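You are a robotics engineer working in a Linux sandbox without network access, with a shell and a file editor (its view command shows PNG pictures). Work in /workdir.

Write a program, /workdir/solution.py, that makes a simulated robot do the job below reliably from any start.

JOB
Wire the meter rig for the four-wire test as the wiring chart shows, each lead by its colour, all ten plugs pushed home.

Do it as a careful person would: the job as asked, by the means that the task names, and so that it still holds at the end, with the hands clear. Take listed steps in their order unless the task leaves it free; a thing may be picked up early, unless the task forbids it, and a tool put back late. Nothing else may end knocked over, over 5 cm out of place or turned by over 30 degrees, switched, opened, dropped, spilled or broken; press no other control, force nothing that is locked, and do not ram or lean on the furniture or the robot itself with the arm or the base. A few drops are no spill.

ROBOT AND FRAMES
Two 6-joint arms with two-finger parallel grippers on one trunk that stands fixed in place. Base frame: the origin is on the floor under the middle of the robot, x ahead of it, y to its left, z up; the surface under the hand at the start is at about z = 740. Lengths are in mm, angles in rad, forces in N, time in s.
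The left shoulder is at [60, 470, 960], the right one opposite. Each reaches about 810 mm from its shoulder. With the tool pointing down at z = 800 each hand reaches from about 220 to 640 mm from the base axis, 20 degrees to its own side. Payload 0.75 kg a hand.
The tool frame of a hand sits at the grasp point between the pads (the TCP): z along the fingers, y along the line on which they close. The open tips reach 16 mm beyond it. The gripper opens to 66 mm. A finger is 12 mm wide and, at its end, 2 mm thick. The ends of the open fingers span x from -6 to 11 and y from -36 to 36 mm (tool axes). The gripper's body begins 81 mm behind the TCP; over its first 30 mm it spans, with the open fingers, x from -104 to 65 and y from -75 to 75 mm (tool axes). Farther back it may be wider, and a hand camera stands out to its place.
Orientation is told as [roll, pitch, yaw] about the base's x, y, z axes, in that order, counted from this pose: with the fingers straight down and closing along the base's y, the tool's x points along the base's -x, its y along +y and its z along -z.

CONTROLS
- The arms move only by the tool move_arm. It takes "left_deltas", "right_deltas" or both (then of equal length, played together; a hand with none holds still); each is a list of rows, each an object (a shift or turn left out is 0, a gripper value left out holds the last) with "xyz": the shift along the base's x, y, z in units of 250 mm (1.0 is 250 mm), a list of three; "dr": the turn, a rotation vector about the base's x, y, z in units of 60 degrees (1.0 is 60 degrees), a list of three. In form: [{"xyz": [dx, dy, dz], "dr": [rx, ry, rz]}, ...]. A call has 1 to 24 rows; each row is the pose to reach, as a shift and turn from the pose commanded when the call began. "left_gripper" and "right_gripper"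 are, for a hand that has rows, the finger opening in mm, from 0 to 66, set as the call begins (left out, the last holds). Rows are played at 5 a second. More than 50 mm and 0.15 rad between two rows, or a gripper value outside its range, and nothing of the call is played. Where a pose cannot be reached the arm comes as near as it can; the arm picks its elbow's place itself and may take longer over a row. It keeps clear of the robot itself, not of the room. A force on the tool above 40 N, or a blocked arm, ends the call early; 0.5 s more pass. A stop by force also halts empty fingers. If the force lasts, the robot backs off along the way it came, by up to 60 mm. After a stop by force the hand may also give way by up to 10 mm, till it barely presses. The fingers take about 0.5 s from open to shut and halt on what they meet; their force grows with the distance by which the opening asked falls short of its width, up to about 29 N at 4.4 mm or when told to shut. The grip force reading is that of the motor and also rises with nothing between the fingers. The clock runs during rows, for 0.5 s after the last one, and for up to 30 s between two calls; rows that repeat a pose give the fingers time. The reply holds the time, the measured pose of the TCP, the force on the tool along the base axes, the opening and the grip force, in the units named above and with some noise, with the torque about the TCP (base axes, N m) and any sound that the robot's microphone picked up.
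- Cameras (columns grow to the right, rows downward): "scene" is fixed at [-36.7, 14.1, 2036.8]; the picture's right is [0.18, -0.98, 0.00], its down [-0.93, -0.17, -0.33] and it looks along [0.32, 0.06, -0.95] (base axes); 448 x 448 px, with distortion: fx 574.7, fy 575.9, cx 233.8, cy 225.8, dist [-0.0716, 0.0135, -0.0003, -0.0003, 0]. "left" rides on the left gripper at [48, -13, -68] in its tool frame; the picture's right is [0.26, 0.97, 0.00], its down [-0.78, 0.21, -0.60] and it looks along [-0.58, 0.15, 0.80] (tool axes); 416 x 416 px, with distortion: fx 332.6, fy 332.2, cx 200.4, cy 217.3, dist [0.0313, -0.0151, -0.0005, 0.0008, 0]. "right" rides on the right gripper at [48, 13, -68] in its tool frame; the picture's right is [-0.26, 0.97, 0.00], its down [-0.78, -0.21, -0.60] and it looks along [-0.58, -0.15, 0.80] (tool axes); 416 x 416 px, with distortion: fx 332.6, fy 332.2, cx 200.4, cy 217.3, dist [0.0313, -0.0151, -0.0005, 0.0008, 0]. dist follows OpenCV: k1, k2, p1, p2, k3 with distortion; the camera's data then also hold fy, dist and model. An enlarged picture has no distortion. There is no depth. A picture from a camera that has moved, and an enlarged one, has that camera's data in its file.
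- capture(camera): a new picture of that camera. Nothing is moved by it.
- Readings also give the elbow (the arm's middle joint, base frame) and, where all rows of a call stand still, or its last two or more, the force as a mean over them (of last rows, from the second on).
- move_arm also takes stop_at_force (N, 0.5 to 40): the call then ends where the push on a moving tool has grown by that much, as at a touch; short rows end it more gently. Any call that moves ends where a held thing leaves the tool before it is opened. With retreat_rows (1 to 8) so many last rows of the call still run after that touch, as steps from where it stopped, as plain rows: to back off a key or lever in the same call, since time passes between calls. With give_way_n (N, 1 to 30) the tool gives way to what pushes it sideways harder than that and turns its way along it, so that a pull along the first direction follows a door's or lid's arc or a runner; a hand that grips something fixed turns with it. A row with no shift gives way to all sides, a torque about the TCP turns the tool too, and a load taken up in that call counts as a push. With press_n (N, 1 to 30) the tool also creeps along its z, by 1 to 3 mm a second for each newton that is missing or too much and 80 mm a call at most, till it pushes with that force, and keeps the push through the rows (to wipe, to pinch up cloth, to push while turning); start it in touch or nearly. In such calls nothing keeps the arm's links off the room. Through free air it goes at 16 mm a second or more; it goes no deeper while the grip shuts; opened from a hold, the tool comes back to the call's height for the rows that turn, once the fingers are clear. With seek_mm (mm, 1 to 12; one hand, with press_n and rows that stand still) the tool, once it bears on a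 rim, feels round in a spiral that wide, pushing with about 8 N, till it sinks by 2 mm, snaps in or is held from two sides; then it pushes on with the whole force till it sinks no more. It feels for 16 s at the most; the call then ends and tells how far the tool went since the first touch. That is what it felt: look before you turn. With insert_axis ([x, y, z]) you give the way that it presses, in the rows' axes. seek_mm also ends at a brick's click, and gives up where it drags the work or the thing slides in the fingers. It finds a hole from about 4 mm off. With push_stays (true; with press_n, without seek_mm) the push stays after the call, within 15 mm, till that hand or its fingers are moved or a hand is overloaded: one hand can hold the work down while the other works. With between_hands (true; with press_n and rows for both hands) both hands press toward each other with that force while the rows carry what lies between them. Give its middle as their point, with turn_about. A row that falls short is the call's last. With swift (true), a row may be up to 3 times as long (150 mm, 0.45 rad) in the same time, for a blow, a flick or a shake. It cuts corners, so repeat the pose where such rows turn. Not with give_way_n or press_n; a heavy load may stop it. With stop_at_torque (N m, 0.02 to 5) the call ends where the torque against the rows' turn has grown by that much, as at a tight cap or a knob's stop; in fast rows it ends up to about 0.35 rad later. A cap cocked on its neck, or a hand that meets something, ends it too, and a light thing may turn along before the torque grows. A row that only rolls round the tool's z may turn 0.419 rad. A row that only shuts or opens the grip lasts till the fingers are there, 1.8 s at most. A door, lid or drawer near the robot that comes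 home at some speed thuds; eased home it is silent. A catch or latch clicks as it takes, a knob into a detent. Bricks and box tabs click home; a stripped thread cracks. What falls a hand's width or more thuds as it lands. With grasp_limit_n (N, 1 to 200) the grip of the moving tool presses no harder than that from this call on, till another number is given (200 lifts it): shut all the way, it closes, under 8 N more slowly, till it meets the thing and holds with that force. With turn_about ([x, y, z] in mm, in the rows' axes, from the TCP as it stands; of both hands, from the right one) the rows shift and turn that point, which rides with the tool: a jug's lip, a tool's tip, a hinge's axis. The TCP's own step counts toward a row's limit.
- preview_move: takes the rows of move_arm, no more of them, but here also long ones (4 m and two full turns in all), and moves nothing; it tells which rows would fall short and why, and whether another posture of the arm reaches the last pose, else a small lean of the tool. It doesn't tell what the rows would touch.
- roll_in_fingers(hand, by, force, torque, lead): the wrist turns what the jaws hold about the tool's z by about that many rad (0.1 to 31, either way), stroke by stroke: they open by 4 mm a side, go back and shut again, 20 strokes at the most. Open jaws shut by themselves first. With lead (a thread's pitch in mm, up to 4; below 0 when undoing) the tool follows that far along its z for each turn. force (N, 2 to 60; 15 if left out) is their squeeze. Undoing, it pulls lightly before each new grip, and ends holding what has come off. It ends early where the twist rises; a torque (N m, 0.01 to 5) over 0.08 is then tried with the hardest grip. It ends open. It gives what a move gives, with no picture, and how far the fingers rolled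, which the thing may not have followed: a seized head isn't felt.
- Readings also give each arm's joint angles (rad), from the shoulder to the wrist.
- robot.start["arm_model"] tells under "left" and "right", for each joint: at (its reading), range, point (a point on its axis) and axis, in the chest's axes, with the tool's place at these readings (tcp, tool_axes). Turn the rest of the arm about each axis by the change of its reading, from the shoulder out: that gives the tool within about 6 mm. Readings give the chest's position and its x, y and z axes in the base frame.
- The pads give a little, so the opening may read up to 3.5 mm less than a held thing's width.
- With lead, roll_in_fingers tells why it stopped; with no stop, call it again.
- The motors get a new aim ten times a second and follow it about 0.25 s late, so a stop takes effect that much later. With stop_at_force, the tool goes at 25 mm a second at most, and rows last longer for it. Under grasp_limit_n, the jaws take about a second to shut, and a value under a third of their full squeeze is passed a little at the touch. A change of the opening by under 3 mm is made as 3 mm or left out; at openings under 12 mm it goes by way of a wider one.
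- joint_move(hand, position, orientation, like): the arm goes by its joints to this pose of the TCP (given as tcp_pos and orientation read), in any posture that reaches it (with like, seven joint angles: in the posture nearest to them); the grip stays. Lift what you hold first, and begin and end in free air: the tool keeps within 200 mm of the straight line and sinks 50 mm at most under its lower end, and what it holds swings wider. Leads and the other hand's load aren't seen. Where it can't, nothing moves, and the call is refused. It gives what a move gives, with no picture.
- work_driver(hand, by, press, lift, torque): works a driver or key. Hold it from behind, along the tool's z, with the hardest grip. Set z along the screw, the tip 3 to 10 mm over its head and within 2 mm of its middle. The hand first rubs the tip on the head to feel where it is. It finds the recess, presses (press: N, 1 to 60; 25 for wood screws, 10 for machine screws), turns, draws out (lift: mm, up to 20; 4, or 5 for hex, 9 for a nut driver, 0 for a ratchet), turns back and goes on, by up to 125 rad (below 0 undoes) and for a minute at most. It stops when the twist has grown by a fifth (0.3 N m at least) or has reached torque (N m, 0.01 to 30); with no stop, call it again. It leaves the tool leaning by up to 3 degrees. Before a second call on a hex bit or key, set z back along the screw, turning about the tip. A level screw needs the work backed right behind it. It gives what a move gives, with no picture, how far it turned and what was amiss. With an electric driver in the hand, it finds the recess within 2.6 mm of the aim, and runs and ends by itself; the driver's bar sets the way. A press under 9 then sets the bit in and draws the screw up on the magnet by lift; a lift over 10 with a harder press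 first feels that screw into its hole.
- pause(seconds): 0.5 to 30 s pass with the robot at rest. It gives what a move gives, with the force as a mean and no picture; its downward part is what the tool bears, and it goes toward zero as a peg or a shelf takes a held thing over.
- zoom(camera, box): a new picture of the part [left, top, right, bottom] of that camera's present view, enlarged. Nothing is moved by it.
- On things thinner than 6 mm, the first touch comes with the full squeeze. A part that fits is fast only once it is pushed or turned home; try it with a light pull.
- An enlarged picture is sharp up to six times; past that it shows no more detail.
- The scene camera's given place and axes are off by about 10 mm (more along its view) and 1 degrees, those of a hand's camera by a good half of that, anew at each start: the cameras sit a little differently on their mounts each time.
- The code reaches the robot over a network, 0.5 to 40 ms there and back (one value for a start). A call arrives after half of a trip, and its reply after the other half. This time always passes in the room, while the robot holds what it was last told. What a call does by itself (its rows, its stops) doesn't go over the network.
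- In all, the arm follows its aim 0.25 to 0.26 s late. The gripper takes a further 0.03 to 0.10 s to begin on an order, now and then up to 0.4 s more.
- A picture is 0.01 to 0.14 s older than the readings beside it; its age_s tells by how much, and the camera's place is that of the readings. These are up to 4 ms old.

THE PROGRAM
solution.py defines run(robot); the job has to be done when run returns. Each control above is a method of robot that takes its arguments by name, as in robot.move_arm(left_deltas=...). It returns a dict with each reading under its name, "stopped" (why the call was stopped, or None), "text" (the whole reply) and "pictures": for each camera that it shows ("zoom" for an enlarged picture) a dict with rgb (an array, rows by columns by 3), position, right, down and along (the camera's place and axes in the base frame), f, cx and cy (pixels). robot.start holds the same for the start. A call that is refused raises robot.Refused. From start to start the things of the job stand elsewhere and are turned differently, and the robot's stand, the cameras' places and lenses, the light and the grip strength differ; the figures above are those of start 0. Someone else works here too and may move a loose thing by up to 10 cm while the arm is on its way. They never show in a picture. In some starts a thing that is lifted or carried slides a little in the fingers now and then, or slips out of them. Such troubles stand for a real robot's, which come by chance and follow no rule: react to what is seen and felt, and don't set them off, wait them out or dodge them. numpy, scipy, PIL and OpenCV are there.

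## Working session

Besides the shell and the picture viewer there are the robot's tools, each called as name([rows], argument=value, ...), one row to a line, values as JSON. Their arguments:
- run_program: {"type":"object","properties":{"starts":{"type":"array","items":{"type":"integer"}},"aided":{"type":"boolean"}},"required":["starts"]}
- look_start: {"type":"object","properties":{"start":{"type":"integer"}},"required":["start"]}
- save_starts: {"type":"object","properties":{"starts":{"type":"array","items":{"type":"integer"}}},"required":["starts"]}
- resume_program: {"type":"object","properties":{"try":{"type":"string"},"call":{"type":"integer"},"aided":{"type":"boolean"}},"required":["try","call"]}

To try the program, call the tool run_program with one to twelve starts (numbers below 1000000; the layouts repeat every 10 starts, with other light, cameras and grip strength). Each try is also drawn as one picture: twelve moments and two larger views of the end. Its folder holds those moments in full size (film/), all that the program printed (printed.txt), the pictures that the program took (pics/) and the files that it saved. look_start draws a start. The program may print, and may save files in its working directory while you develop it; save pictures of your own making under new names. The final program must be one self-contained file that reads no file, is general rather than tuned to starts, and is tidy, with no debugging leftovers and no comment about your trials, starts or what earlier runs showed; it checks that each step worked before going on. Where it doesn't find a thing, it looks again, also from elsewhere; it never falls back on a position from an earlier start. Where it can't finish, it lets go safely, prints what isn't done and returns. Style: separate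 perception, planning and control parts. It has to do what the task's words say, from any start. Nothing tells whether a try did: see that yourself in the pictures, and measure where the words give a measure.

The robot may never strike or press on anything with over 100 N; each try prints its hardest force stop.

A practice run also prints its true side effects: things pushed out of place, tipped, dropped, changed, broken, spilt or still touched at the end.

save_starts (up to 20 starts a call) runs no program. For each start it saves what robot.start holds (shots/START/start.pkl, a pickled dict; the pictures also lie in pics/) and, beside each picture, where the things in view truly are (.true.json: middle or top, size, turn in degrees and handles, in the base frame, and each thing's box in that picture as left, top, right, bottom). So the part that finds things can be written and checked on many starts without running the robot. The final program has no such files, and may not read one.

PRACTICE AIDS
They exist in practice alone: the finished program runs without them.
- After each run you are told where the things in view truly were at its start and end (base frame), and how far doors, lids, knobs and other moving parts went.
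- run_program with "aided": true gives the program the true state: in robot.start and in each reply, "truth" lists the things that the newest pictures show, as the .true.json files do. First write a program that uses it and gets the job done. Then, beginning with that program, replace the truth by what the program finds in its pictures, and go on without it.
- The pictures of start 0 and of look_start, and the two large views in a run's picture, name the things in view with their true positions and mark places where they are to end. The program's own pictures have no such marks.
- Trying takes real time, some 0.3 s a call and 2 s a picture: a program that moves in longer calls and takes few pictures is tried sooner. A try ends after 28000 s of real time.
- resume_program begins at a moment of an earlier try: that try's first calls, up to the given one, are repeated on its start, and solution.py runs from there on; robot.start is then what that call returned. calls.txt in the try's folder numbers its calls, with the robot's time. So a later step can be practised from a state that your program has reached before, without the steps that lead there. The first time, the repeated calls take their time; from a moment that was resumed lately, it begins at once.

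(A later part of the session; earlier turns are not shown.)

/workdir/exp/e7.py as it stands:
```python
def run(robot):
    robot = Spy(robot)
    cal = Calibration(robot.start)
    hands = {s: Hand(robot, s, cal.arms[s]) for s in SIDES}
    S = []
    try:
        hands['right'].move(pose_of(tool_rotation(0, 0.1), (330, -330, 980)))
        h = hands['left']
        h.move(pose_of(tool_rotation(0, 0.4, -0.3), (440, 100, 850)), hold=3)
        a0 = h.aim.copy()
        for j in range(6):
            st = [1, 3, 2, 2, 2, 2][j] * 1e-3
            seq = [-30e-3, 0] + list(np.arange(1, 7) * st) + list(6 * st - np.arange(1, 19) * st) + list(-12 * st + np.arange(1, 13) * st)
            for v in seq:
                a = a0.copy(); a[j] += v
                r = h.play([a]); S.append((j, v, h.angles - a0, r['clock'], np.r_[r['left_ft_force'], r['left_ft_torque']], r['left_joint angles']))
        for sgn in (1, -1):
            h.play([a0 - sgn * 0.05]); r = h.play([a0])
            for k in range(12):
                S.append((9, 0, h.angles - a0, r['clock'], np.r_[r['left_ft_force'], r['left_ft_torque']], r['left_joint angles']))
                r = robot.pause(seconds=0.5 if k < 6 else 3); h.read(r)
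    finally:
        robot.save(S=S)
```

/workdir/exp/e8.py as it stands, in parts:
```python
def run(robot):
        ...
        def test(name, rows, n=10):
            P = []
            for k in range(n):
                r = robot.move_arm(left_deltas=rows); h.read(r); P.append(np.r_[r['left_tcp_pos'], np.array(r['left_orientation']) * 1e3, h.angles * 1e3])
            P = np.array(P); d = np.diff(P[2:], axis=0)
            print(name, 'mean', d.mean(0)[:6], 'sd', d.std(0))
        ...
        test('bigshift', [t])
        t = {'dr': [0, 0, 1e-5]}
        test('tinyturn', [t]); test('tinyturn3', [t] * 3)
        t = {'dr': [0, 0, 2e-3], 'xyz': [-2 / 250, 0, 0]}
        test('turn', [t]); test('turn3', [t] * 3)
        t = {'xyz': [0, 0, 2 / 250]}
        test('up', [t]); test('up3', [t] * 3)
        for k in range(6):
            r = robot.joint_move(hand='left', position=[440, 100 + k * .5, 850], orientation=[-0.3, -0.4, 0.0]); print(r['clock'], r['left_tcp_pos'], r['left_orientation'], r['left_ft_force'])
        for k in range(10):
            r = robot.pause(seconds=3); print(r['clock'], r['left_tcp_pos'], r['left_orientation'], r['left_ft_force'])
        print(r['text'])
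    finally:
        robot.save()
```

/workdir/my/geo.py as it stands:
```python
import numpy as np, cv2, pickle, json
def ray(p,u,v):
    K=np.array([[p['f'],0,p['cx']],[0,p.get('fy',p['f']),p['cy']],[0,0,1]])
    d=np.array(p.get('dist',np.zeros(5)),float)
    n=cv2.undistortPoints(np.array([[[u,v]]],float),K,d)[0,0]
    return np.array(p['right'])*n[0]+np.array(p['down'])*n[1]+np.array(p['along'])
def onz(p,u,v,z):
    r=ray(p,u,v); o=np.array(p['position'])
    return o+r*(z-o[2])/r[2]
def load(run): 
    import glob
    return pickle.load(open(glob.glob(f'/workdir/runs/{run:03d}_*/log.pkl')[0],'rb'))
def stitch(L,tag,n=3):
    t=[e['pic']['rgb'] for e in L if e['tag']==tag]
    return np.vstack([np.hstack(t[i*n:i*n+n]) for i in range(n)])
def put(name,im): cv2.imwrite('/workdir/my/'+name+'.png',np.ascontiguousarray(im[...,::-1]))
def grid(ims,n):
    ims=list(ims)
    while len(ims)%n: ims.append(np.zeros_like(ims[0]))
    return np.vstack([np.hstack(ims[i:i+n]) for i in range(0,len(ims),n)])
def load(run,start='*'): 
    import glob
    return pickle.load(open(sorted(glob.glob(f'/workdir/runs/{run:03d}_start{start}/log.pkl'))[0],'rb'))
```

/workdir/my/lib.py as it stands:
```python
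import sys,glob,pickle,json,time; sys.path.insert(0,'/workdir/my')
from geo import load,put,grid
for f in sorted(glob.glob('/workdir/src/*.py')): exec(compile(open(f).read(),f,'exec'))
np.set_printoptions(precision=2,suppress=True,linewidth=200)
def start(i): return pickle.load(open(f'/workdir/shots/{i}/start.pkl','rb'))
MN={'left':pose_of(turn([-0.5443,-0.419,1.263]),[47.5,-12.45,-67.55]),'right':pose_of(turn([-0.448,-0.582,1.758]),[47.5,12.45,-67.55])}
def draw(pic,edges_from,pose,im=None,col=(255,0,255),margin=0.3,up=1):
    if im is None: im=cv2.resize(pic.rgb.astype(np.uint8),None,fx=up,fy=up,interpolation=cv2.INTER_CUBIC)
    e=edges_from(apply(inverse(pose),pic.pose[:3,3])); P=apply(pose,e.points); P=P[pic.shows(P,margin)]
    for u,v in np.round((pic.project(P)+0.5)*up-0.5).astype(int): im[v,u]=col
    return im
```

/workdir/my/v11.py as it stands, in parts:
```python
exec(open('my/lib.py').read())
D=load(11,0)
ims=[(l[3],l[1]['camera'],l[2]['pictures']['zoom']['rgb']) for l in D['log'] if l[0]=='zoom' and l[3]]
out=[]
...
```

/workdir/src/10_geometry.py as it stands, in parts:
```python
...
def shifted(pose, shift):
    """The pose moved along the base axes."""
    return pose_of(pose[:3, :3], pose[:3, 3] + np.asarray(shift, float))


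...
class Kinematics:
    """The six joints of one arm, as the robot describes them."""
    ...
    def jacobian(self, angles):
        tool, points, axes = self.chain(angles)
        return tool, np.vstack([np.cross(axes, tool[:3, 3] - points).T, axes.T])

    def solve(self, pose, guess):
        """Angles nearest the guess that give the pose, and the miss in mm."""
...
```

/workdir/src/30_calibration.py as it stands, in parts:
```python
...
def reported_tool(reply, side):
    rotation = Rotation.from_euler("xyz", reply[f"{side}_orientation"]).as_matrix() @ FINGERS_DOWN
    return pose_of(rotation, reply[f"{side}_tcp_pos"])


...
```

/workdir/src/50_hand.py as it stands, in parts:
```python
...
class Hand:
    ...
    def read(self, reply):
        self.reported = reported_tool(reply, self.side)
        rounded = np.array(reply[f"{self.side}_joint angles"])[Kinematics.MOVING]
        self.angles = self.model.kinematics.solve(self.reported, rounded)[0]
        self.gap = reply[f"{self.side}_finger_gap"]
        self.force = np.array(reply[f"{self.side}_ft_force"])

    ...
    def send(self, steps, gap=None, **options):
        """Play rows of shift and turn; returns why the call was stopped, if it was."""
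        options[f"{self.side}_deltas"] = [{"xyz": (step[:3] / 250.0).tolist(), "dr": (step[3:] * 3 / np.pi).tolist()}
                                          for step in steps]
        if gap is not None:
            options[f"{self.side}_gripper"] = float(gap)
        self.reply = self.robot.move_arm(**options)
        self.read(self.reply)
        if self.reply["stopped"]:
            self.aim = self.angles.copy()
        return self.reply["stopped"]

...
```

View /workdir/my/a.png

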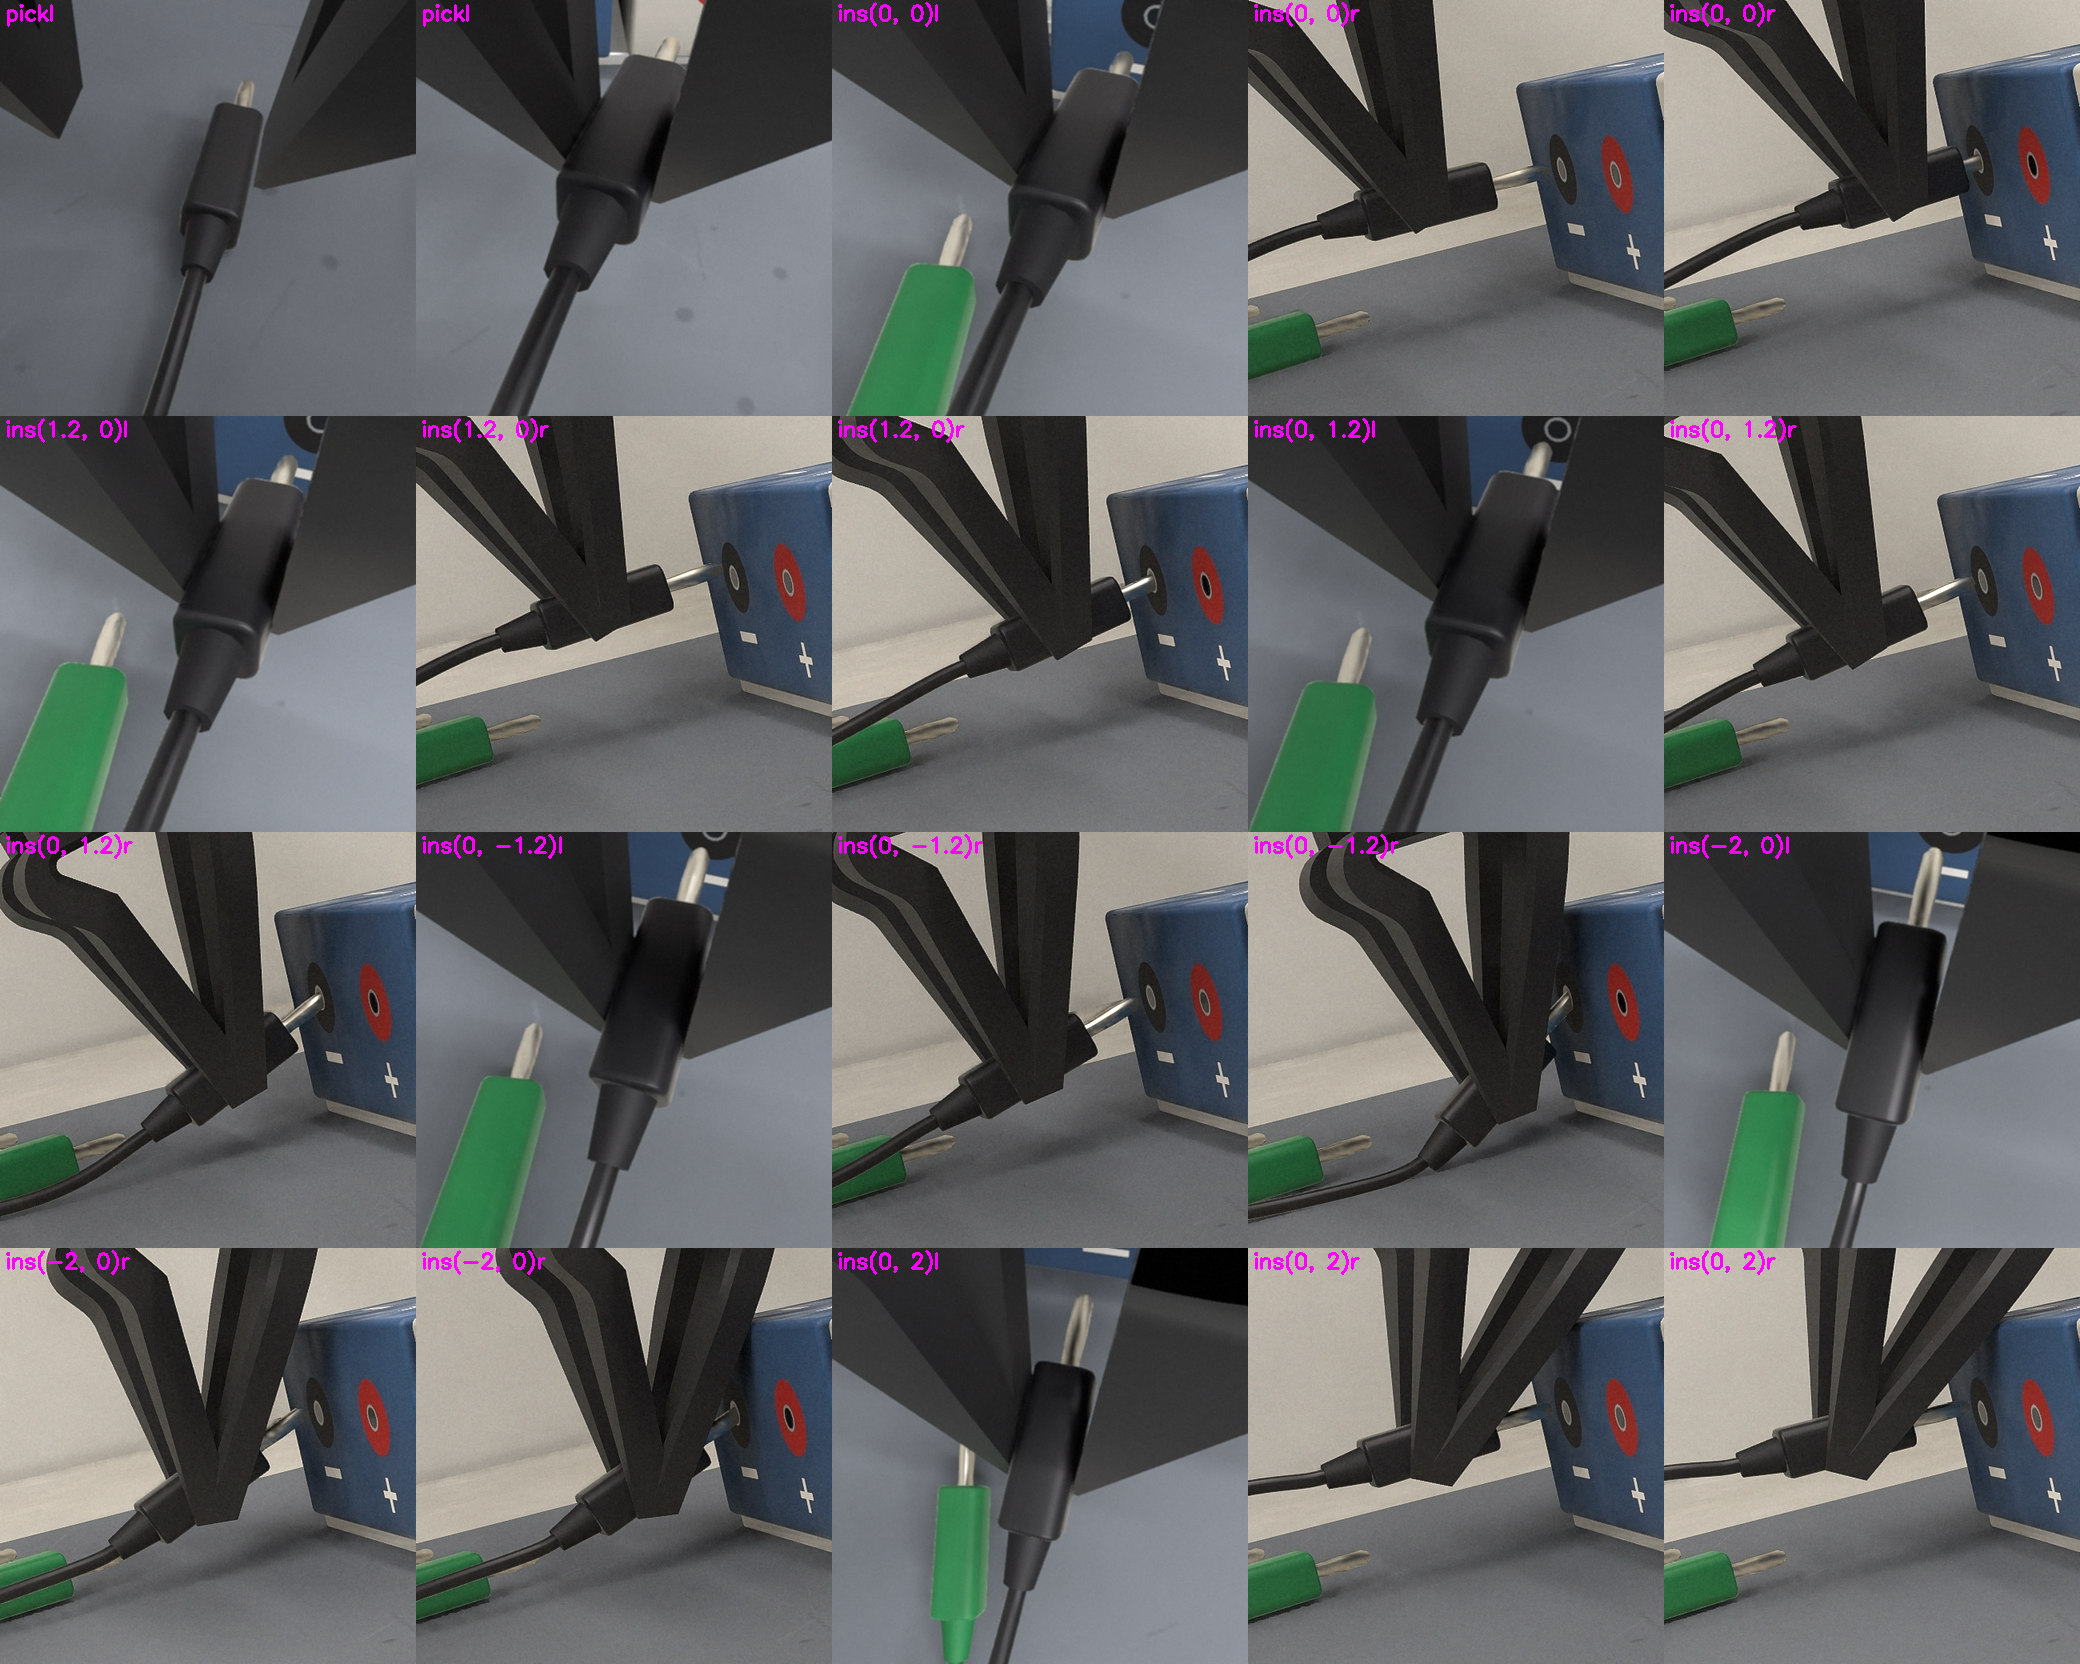

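```bash
cd /workdir && cat > my/v11b.py <<'E'
exec(open('my/lib.py').read())
D=load(11,0)
keys=set()
for l in D['log']:
    if l[0]=='move_arm':
        keys|=set(l[2].keys())
        t=l[2]['text']
        ex=[x for x in t.split('\n') if not x.startswith(('left_','right_','chest','clock'))]
        if ex: print(l[3],l[2]['clock'],ex)
print(keys)
K=Kinematics(D['start'],'left')
for l in D['log']:
    if l[0]=='move_arm' and l[3]=='ins(0, 0)': print(l[2]['clock'],np.array(l[1]['left_deltas'][-1]['xyz'])*250,l[2]['left_tcp_pos'],l[2]['left_ft_force'],l[2]['left_ft_torque'],l[2]['left_finger_gap'])
ims=[l[2]['pictures']['zoom']['rgb'] for l in D['log'] if l[0]=='zoom' and l[3]=='ins(0, 0)']
put('a',np.hstack([cv2.resize(im[::-1,::-1][100:260,200:400],None,fx=4,fy=4,interpolation=cv2.INTER_CUBIC) for im in ims[1:]]))
E
python3 my/v11b.py
```

```text
 2.4 ["left joints allow a turn about the tool's z of: [4.363, -1.745]"]
 5.2 ["right joints allow a turn about the tool's z of: [1.745, -4.189]"]
 8.1 ["left joints allow a turn about the tool's z of: [3.84, -2.094]"]
 10.8 ["left joints allow a turn about the tool's z of: [3.84, -2.094]"]
 12.9 ["left joints allow a turn about the tool's z of: [3.491, -2.618]"]
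 16.0 ["left joints allow a turn about the tool's z of: [4.014, -1.92]"]
 19.2 ["left joints allow a turn about the tool's z of: [3.665, -2.443]"]
 21.8 ["left joints allow a turn about the tool's z of: [4.189, -1.92]"]
 24.0 ["left joints allow a turn about the tool's z of: [4.538, -1.571]"]
 26.7 ["left joints allow a turn about the tool's z of: [4.538, -1.396]"]
 29.3 ["left joints allow a turn about the tool's z of: [3.142, -2.967]"]
 31.9 ["left joints allow a turn about the tool's z of: [4.014, -2.094]"]
 34.5 ["left joints allow a turn about the tool's z of: [3.491, -2.443]"]
 37.5 ["right joints allow a turn about the tool's z of: [2.094, -3.84]"]
 40.5 ["right joints allow a turn about the tool's z of: [1.92, -4.014]"]
 42.7 ["right joints allow a turn about the tool's z of: [2.443, -3.665]"]
 45.8 ["right joints allow a turn about the tool's z of: [1.745, -4.189]"]
 49.1 ["right joints allow a turn about the tool's z of: [2.269, -3.84]"]
 51.8 ["right joints allow a turn about the tool's z of: [1.745, -4.189]"]
 53.8 ["right joints allow a turn about the tool's z of: [1.571, -4.538]"]
 56.4 ["right joints allow a turn about the tool's z of: [1.396, -4.712]"]
 59.1 ["right joints allow a turn about the tool's z of: [2.618, -3.491]"]
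 61.8 ["right joints allow a turn about the tool's z of: [1.92, -4.014]"]
 64.6 ["right joints allow a turn about the tool's z of: [2.443, -3.665]"]
 68.6 ["right joints allow a turn about the tool's z of: [4.363, -1.571]"]
pick 71.2 ["left joints allow a turn about the tool's z of: [3.491, -2.443]"]
pick 72.0 ["left joints allow a turn about the tool's z of: [3.491, -2.618]"]
pick 72.7 ["left joints allow a turn about the tool's z of: [3.491, -2.618]"]
pick 73.5 ["left joints allow a turn about the tool's z of: [3.491, -2.443]"]
pick 74.2 ["left joints allow a turn about the tool's z of: [3.491, -2.443]"]
pick 75.8 ["left joints allow a turn about the tool's z of: [3.491, -2.443]"]
pick 77.5 ["left joints allow a turn about the tool's z of: [3.491, -2.618]"]
pick 79.3 ["left joints allow a turn about the tool's z of: [3.84, -2.094]"]
ins(0, 0) 80.3 ["left joints allow a turn about the tool's z of: [3.84, -2.094]"]
ins(0, 0) 81.1 ["left joints allow a turn about the tool's z of: [3.84, -2.269]"]
ins(0, 0) 81.8 ["left joints allow a turn about the tool's z of: [3.84, -2.269]"]
ins(0, 0) 82.6 ["left joints allow a turn about the tool's z of: [3.84, -2.269]"]
ins(0, 0) 83.4 ["left joints allow a turn about the tool's z of: [3.84, -2.269]"]
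ins(0, 0) 84.1 ["left joints allow a turn about the tool's z of: [3.84, -2.269]"]
ins(0, 0) 84.8 ["left joints allow a turn about the tool's z of: [3.84, -2.269]"]
ins(0, 0) 85.6 ["left joints allow a turn about the tool's z of: [3.84, -2.269]"]
ins(0, 0) 86.3 ["left joints allow a turn about the tool's z of: [3.84, -2.269]"]
ins(0, 0) 87.1 ["left joints allow a turn about the tool's z of: [3.84, -2.269]"]
ins(0, 0) 87.8 ["left joints allow a turn about the tool's z of: [3.665, -2.269]"]
ins(0, 0) 88.6 ["left joints allow a turn about the tool's z of: [3.665, -2.269]"]
ins(0, 0) 89.3 ["left joints allow a turn about the tool's z of: [3.665, -2.269]"]
ins(0, 0) 90.3 ["left joints allow a turn about the tool's z of: [3.665, -2.269]", 'stops so far: 1, the hardest at 40 N', 'stopped in row 1 (left hand): the force on the tool passed its limit at 40 N (the readings are from after the stop); the commanded pose is now the measured one']
ins(0, 0) 91.1 ["left joints allow a turn about the tool's z of: [3.665, -2.269]", 'stops so far: 1, the hardest at 40 N']
ins(0, 0) 91.8 ["left joints allow a turn about the tool's z of: [3.84, -2.269]", 'stops so far: 1, the hardest at 40 N']
ins(0, 0) 92.6 ["left joints allow a turn about the tool's z of: [3.84, -2.269]", 'stops so far: 1, the hardest at 40 N']
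ins(0, 0) 93.4 ["left joints allow a turn about the tool's z of: [3.84, -2.269]", 'stops so far: 1, the hardest at 40 N']
ins(0, 0) 94.1 ["left joints allow a turn about the tool's z of: [3.84, -2.269]", 'stops so far: 1, the hardest at 40 N']
ins(0, 0) 95.0 ["left joints allow a turn about the tool's z of: [3.84, -2.269]", 'stops so far: 1, the hardest at 40 N']
ins(1.2, 0) 95.8 ["left joints allow a turn about the tool's z of: [3.84, -2.269]", 'stops so far: 1, the hardest at 40 N']
ins(1.2, 0) 96.6 ["left joints allow a turn about the tool's z of: [3.665, -2.269]", 'stops so far: 1, the hardest at 40 N']
ins(1.2, 0) 97.3 ["left joints allow a turn about the tool's z of: [3.665, -2.269]", 'stops so far: 1, the hardest at 40 N']
ins(1.2, 0) 98.1 ["left joints allow a turn about the tool's z of: [3.665, -2.269]", 'stops so far: 1, the hardest at 40 N']
ins(1.2, 0) 98.9 ["left joints allow a turn about the tool's z of: [3.665, -2.269]", 'stops so far: 1, the hardest at 40 N']
ins(1.2, 0) 99.6 ["left joints allow a turn about the tool's z of: [3.665, -2.269]", 'stops so far: 1, the hardest at 40 N']
ins(1.2, 0) 100.4 ["left joints allow a turn about the tool's z of: [3.665, -2.269]", 'stops so far: 1, the hardest at 40 N']
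ins(1.2, 0) 101.1 ["left joints allow a turn about the tool's z of: [3.665, -2.269]", 'stops so far: 1, the hardest at 40 N']
ins(1.2, 0) 101.9 ["left joints allow a turn about the tool's z of: [3.665, -2.269]", 'stops so far: 1, the hardest at 40 N']
ins(1.2, 0) 102.6 ["left joints allow a turn about the tool's z of: [3.665, -2.443]", 'stops so far: 1, the hardest at 40 N']
ins(1.2, 0) 103.4 ["left joints allow a turn about the tool's z of: [3.665, -2.443]", 'stops so far: 1, the hardest at 40 N']
ins(1.2, 0) 104.1 ["left joints allow a turn about the tool's z of: [3.665, -2.443]", 'stops so far: 1, the hardest at 40 N']
ins(1.2, 0) 104.9 ["left joints allow a turn about the tool's z of: [3.665, -2.443]", 'stops so far: 1, the hardest at 40 N']
ins(1.2, 0) 105.6 ["left joints allow a turn about the tool's z of: [3.665, -2.443]", 'stops so far: 1, the hardest at 40 N']
ins(1.2, 0) 106.4 ["left joints allow a turn about the tool's z of: [3.665, -2.269]", 'stops so far: 1, the hardest at 40 N']
ins(1.2, 0) 107.1 ["left joints allow a turn about the tool's z of: [3.665, -2.269]", 'stops so far: 1, the hardest at 40 N']
ins(1.2, 0) 107.9 ["left joints allow a turn about the tool's z of: [3.665, -2.269]", 'stops so far: 1, the hardest at 40 N']
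ins(1.2, 0) 108.6 ["left joints allow a turn about the tool's z of: [3.665, -2.269]", 'stops so far: 1, the hardest at 40 N']
ins(1.2, 0) 109.4 ["left joints allow a turn about the tool's z of: [3.665, -2.269]", 'stops so far: 1, the hardest at 40 N']
ins(1.2, 0) 110.3 ["left joints allow a turn about the tool's z of: [3.84, -2.269]", 'stops so far: 1, the hardest at 40 N']
ins(0, 1.2) 111.3 ["left joints allow a turn about the tool's z of: [3.84, -2.269]", 'stops so far: 1, the hardest at 40 N']
ins(0, 1.2) 112.1 ["left joints allow a turn about the tool's z of: [3.665, -2.269]", 'stops so far: 1, the hardest at 40 N']
ins(0, 1.2) 112.8 ["left joints allow a turn about the tool's z of: [3.665, -2.269]", 'stops so far: 1, the hardest at 40 N']
ins(0, 1.2) 113.6 ["left joints allow a turn about the tool's z of: [3.665, -2.269]", 'stops so far: 1, the hardest at 40 N']
ins(0, 1.2) 114.3 ["left joints allow a turn about the tool's z of: [3.665, -2.269]", 'stops so far: 1, the hardest at 40 N']
ins(0, 1.2) 115.1 ["left joints allow a turn about the tool's z of: [3.665, -2.269]", 'stops so far: 1, the hardest at 40 N']
ins(0, 1.2) 115.8 ["left joints allow a turn about the tool's z of: [3.665, -2.269]", 'stops so far: 1, the hardest at 40 N']
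ins(0, 1.2) 116.6 ["left joints allow a turn about the tool's z of: [3.665, -2.443]", 'stops so far: 1, the hardest at 40 N']
ins(0, 1.2) 117.3 ["left joints allow a turn about the tool's z of: [3.665, -2.443]", 'stops so far: 1, the hardest at 40 N']
ins(0, 1.2) 118.1 ["left joints allow a turn about the tool's z of: [3.665, -2.443]", 'stops so far: 1, the hardest at 40 N']
ins(0, 1.2) 118.8 ["left joints allow a turn about the tool's z of: [3.665, -2.443]", 'stops so far: 1, the hardest at 40 N']
ins(0, 1.2) 119.6 ["left joints allow a turn about the tool's z of: [3.665, -2.443]", 'stops so far: 1, the hardest at 40 N']
ins(0, 1.2) 120.4 ["left joints allow a turn about the tool's z of: [3.665, -2.443]", 'stops so far: 1, the hardest at 40 N']
ins(0, 1.2) 121.1 ["left joints allow a turn about the tool's z of: [3.665, -2.443]", 'stops so far: 1, the hardest at 40 N']
ins(0, 1.2) 121.8 ["left joints allow a turn about the tool's z of: [3.665, -2.443]", 'stops so far: 1, the hardest at 40 N']
ins(0, 1.2) 122.6 ["left joints allow a turn about the tool's z of: [3.665, -2.269]", 'stops so far: 1, the hardest at 40 N']
ins(0, 1.2) 123.3 ["left joints allow a turn about the tool's z of: [3.665, -2.269]", 'stops so far: 1, the hardest at 40 N']
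ins(0, 1.2) 124.1 ["left joints allow a turn about the tool's z of: [3.665, -2.269]", 'stops so far: 1, the hardest at 40 N']
ins(0, 1.2) 124.8 ["left joints allow a turn about the tool's z of: [3.665, -2.269]", 'stops so far: 1, the hardest at 40 N']
ins(0, 1.2) 126.2 ["left joints allow a turn about the tool's z of: [3.491, -2.443]", 'stops so far: 1, the hardest at 40 N']
ins(0, -1.2) 127.2 ["left joints allow a turn about the tool's z of: [3.491, -2.443]", 'stops so far: 1, the hardest at 40 N']
ins(0, -1.2) 128.0 ["left joints allow a turn about the tool's z of: [3.491, -2.443]", 'stops so far: 1, the hardest at 40 N']
ins(0, -1.2) 128.7 ["left joints allow a turn about the tool's z of: [3.491, -2.618]", 'stops so far: 1, the hardest at 40 N']
ins(0, -1.2) 129.4 ["left joints allow a turn about the tool's z of: [3.491, -2.618]", 'stops so far: 1, the hardest at 40 N']
ins(0, -1.2) 130.2 ["left joints allow a turn about the tool's z of: [3.491, -2.618]", 'stops so far: 1, the hardest at 40 N']
ins(0, -1.2) 131.0 ["left joints allow a turn about the tool's z of: [3.491, -2.618]", 'stops so far: 1, the hardest at 40 N']
ins(0, -1.2) 131.7 ["left joints allow a turn about the tool's z of: [3.491, -2.618]", 'stops so far: 1, the hardest at 40 N']
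ins(0, -1.2) 132.5 ["left joints allow a turn about the tool's z of: [3.491, -2.618]", 'stops so far: 1, the hardest at 40 N']
ins(0, -1.2) 133.2 ["left joints allow a turn about the tool's z of: [3.491, -2.618]", 'stops so far: 1, the hardest at 40 N']
ins(0, -1.2) 134.0 ["left joints allow a turn about the tool's z of: [3.491, -2.618]", 'stops so far: 1, the hardest at 40 N']
ins(0, -1.2) 134.7 ["left joints allow a turn about the tool's z of: [3.491, -2.618]", 'stops so far: 1, the hardest at 40 N']
ins(0, -1.2) 135.5 ["left joints allow a turn about the tool's z of: [3.491, -2.618]", 'stops so far: 1, the hardest at 40 N']
ins(0, -1.2) 136.2 ["left joints allow a turn about the tool's z of: [3.491, -2.618]", 'stops so far: 1, the hardest at 40 N']
ins(0, -1.2) 137.0 ["left joints allow a turn about the tool's z of: [3.491, -2.618]", 'stops so far: 1, the hardest at 40 N']
ins(0, -1.2) 137.7 ["left joints allow a turn about the tool's z of: [3.491, -2.618]", 'stops so far: 1, the hardest at 40 N']
ins(0, -1.2) 138.5 ["left joints allow a turn about the tool's z of: [3.491, -2.618]", 'stops so far: 1, the hardest at 40 N']
ins(0, -1.2) 139.2 ["left joints allow a turn about the tool's z of: [3.491, -2.618]", 'stops so far: 1, the hardest at 40 N']
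ins(0, -1.2) 140.0 ["left joints allow a turn about the tool's z of: [3.491, -2.618]", 'stops so far: 1, the hardest at 40 N']
ins(0, -1.2) 140.7 ["left joints allow a turn about the tool's z of: [3.491, -2.618]", 'stops so far: 1, the hardest at 40 N']
ins(0, -1.2) 141.5 ["left joints allow a turn about the tool's z of: [3.491, -2.618]", 'stops so far: 1, the hardest at 40 N']
ins(0, -1.2) 142.2 ["left joints allow a turn about the tool's z of: [3.491, -2.618]", 'stops so far: 1, the hardest at 40 N']
ins(0, -1.2) 143.8 ["left joints allow a turn about the tool's z of: [3.316, -2.618]", 'stops so far: 1, the hardest at 40 N']
ins(-2, 0) 144.8 ["left joints allow a turn about the tool's z of: [3.316, -2.618]", 'stops so far: 1, the hardest at 40 N']
ins(-2, 0) 145.5 ["left joints allow a turn about the tool's z of: [3.316, -2.618]", 'stops so far: 1, the hardest at 40 N']
ins(-2, 0) 146.3 ["left joints allow a turn about the tool's z of: [3.316, -2.618]", 'stops so far: 1, the hardest at 40 N']
ins(-2, 0) 147.1 ["left joints allow a turn about the tool's z of: [3.316, -2.618]", 'stops so far: 1, the hardest at 40 N']
ins(-2, 0) 147.9 ["left joints allow a turn about the tool's z of: [3.316, -2.618]", 'stops so far: 1, the hardest at 40 N']
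ins(-2, 0) 148.7 ["left joints allow a turn about the tool's z of: [3.316, -2.618]", 'stops so far: 1, the hardest at 40 N']
ins(-2, 0) 149.4 ["left joints allow a turn about the tool's z of: [3.316, -2.618]", 'stops so far: 1, the hardest at 40 N']
ins(-2, 0) 150.2 ["left joints allow a turn about the tool's z of: [3.316, -2.618]", 'stops so far: 1, the hardest at 40 N']
ins(-2, 0) 150.9 ["left joints allow a turn about the tool's z of: [3.316, -2.618]", 'stops so far: 1, the hardest at 40 N']
ins(-2, 0) 151.7 ["left joints allow a turn about the tool's z of: [3.316, -2.618]", 'stops so far: 1, the hardest at 40 N']
ins(-2, 0) 152.6 ["left joints allow a turn about the tool's z of: [3.316, -2.618]", 'stops so far: 2, the hardest at 40 N', 'stopped in row 1 (left hand): the force on the tool passed its limit at 40 N (the readings are from after the stop); the commanded pose is now the measured one']
ins(-2, 0) 153.4 ["left joints allow a turn about the tool's z of: [3.316, -2.618]", 'stops so far: 2, the hardest at 40 N']
ins(-2, 0) 154.1 ["left joints allow a turn about the tool's z of: [3.316, -2.618]", 'stops so far: 2, the hardest at 40 N']
ins(-2, 0) 154.9 ["left joints allow a turn about the tool's z of: [3.316, -2.618]", 'stops so far: 2, the hardest at 40 N']
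ins(-2, 0) 156.4 ["left joints allow a turn about the tool's z of: [3.316, -2.793]", 'stops so far: 2, the hardest at 40 N']
ins(0, 2) 157.2 ["left joints allow a turn about the tool's z of: [3.316, -2.793]", 'stops so far: 2, the hardest at 40 N']
ins(0, 2) 158.0 ["left joints allow a turn about the tool's z of: [3.316, -2.793]", 'stops so far: 2, the hardest at 40 N']
ins(0, 2) 158.8 ["left joints allow a turn about the tool's z of: [3.316, -2.793]", 'stops so far: 2, the hardest at 40 N']
ins(0, 2) 159.5 ["left joints allow a turn about the tool's z of: [3.316, -2.793]", 'stops so far: 2, the hardest at 40 N']
ins(0, 2) 160.3 ["left joints allow a turn about the tool's z of: [3.316, -2.793]", 'stops so far: 2, the hardest at 40 N']
ins(0, 2) 161.0 ["left joints allow a turn about the tool's z of: [3.316, -2.793]", 'stops so far: 2, the hardest at 40 N']
ins(0, 2) 161.8 ["left joints allow a turn about the tool's z of: [3.316, -2.793]", 'stops so far: 2, the hardest at 40 N']
ins(0, 2) 162.7 ["left joints allow a turn about the tool's z of: [3.316, -2.618]", 'stops so far: 3, the hardest at 40 N', 'stopped in row 1 (left hand): the force on the tool passed its limit at 40 N (the readings are from after the stop); the commanded pose is now the measured one']
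ins(0, 2) 163.5 ["left joints allow a turn about the tool's z of: [3.316, -2.618]", 'stops so far: 3, the hardest at 40 N']
ins(0, 2) 164.5 ["left joints allow a turn about the tool's z of: [3.316, -2.618]", 'stops so far: 3, the hardest at 40 N']
ins(3, 0) 165.5 ["left joints allow a turn about the tool's z of: [3.316, -2.793]", 'stops so far: 3, the hardest at 40 N']
ins(3, 0) 166.2 ["left joints allow a turn about the tool's z of: [3.316, -2.793]", 'stops so far: 3, the hardest at 40 N']
ins(3, 0) 167.0 ["left joints allow a turn about the tool's z of: [3.316, -2.793]", 'stops so far: 3, the hardest at 40 N']
ins(3, 0) 167.7 ["left joints allow a turn about the tool's z of: [3.316, -2.793]", 'stops so far: 3, the hardest at 40 N']
ins(3, 0) 168.5 ["left joints allow a turn about the tool's z of: [3.316, -2.793]", 'stops so far: 3, the hardest at 40 N']
ins(3, 0) 169.2 ["left joints allow a turn about the tool's z of: [3.316, -2.793]", 'stops so far: 3, the hardest at 40 N']
ins(3, 0) 170.1 ["left joints allow a turn about the tool's z of: [3.316, -2.618]", 'stops so far: 4, the hardest at 40 N', 'stopped in row 1 (left hand): the force on the tool passed its limit at 40 N (the readings are from after the stop); the commanded pose is now the measured one']
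ins(3, 0) 170.9 ["left joints allow a turn about the tool's z of: [3.316, -2.618]", 'stops so far: 4, the hardest at 40 N']
ins(3, 0) 171.8 ["left joints allow a turn about the tool's z of: [3.316, -2.618]", 'stops so far: 4, the hardest at 40 N']
{'left_joint angles', 'right_elbow', 'stops so far', 'right_finger_force', 'right_finger_gap', 'left_ft_torque', 'text', 'right_ft_force', 'chest position', 'clock', 'left_mean force', 'truth', 'left_tcp_pos', 'right_orientation', 'left_finger_gap', 'pictures', 'right_joint angles', 'left_orientation', 'left_ft_force', "left joints allow a turn about the tool's z of", 'right_mean force', "right joints allow a turn about the tool's z of", 'stopped in row 1 (left hand)', 'left_elbow', 'right_tcp_pos', 'stopped', 'chest axes', 'left_finger_force', 'right_ft_torque'}
80.3 [ 9.32 -1.72 -1.85] [461.5, 256.4, 788.3] [-9.4, 5.2, 2.7] [-0.19, -0.26, -0.14] 10.8
81.1 [ 5.04  1.94 -1.27] [466.9, 258.7, 786.4] [-8.8, 5.7, 2.6] [-0.17, -0.28, -0.16] 10.8
81.8 [ 3.79 -0.2   0.73] [470.4, 258.7, 786.6] [-8.4, 6.2, 2.8] [-0.23, -0.29, -0.14] 10.8
82.6 [ 3.3  -0.15  0.49] [473.9, 258.3, 787.5] [-9.8, 5.8, 2.1] [-0.17, -0.26, -0.19] 10.8
83.4 [3.   0.03 0.01] [477.3, 258.1, 787.9] [-8.9, 6.3, 2.9] [-0.18, -0.25, -0.18] 10.8
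84.1 [3.   0.03 0.01] [479.6, 258.1, 787.3] [-10.5, 5.8, 2.2] [-0.19, -0.29, -0.18] 10.8
84.8 [3.   0.03 0.01] [481.3, 258.2, 787.1] [-11.2, 5.5, 4.4] [-0.17, -0.32, -0.14] 10.8
85.6 [3.   0.03 0.01] [482.1, 257.9, 786.7] [-14.3, 6.8, 6.7] [-0.13, -0.3, -0.1] 10.8
86.3 [3.   0.03 0.01] [484.0, 257.9, 786.9] [-18.1, 7.4, 7.2] [-0.13, -0.33, -0.05] 10.8
87.1 [3.   0.03 0.01] [487.8, 258.0, 786.6] [-17.2, 7.6, 7.6] [-0.14, -0.35, -0.07] 10.8
87.8 [3.   0.03 0.01] [488.2, 258.0, 786.5] [-21.5, 10.8, 10.3] [-0.05, -0.27, -0.05] 10.8
88.6 [3.   0.03 0.01] [488.8, 257.9, 785.6] [-25.3, 11.0, 13.2] [-0.01, -0.16, -0.06] 10.8
89.3 [3.   0.03 0.01] [489.2, 257.9, 785.3] [-29.0, 12.2, 15.9] [0.04, -0.13, 0.04] 10.8
90.3 [3.   0.03 0.01] [489.6, 257.8, 784.8] [4.9, -3.1, 3.1] [0.23, 0.34, 0.08] 10.8
91.1 [-4.   -0.04 -0.02] [489.2, 257.8, 784.9] [12.8, -7.2, -1.6] [0.16, 0.42, 0.2] 10.8
91.8 [-4.   -0.04 -0.02] [489.0, 257.8, 785.0] [17.6, -9.5, -3.4] [0.13, 0.4, 0.09] 10.8
92.6 [-4.   -0.04 -0.02] [482.6, 257.7, 784.4] [10.2, -5.1, -3.4] [-0.14, -0.33, -0.03] 10.8
93.4 [-4.   -0.04 -0.02] [474.2, 259.3, 779.6] [9.4, -5.6, -6.2] [-0.04, 0.09, 0.07] 10.8
94.1 [-4.   -0.04 -0.02] [469.5, 260.0, 778.1] [10.8, -7.1, -7.6] [0.15, 0.32, 0.18] 10.8
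95.0 [-16.43   0.92   7.43] [453.9, 259.9, 786.1] [10.5, -6.4, -7.5] [0.34, 0.19, -0.07] 10.8
```

View /workdir/my/a.png

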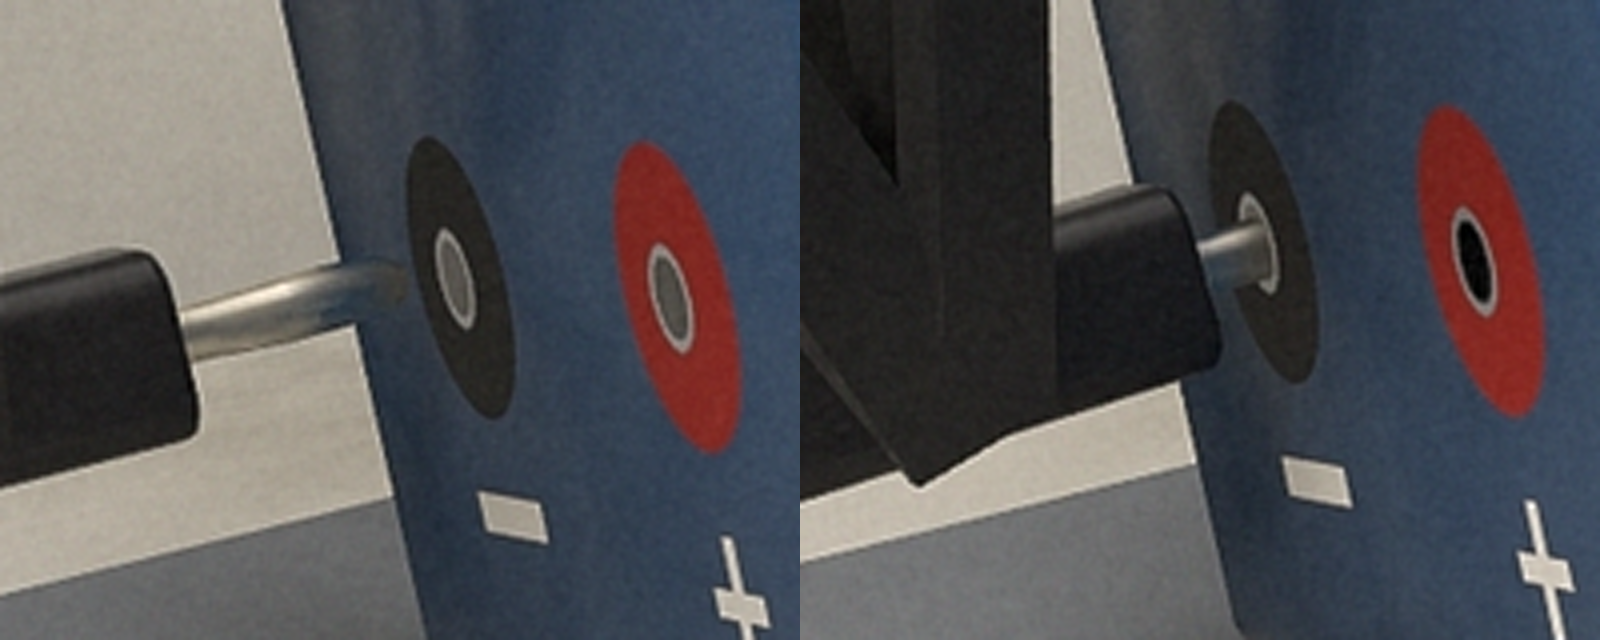

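```bash
cd /workdir && cat > my/v11c.py <<'E'
exec(open('my/lib.py').read())
D=load(11,0); K=Kinematics(D['start'],'left')
T=[];S=[];FF=[]
tags=[t for t in dict.fromkeys(l[3] for l in D['log']) if t.startswith('ins')]
for tag in tags:
    L=[l for l in D['log'] if l[0]=='move_arm' and l[3]==tag]
    cmd=None
    for l in L[3:]:
        r=l[2]; P=reported_tool(r,'left'); q=K.solve(P,np.array(r['left_joint angles'])[K.MOVING])[0]; F=np.array(r['left_ft_force']); Tq=np.array(r['left_ft_torque'])
        d=np.array(l[1]['left_deltas'][-1]['xyz'])*250
        if cmd is None: cmd=P; F0=F; continue
        if r['stopped'] or d[0]<0: break
        cmd=shifted(cmd,d); qc=K.solve(cmd,q)[0]; J=K.jacobian(q)[1]
        T.append(-J[:3].T@(F-F0)/1000); S.append(qc-q); FF.append(F-F0)
T=np.array(T);S=np.array(S)
for j in range(6):
    c=T[:,j]@S[:,j]/(T[:,j]@T[:,j]); print(j,'kp',round(1/c,1),'tau rms',np.sqrt((T[:,j]**2).mean()).round(2),'res mrad',(np.std(S[:,j]-c*T[:,j])*1e3).round(2),'rms',(np.sqrt((S[:,j]**2).mean())*1e3).round(2))
E
python3 my/v11c.py
```

```text
0 kp 95.2 tau rms 0.69 res mrad 3.43 rms 8.05
1 kp 462.0 tau rms 1.13 res mrad 1.53 rms 2.93
2 kp 340.2 tau rms 3.17 res mrad 2.76 rms 9.73
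3 kp 95.9 tau rms 0.25 res mrad 1.76 rms 3.16
4 kp 150.1 tau rms 1.92 res mrad 2.39 rms 13.03
5 kp 0.0 tau rms 0.0 res mrad 6.96 rms 11.7
```

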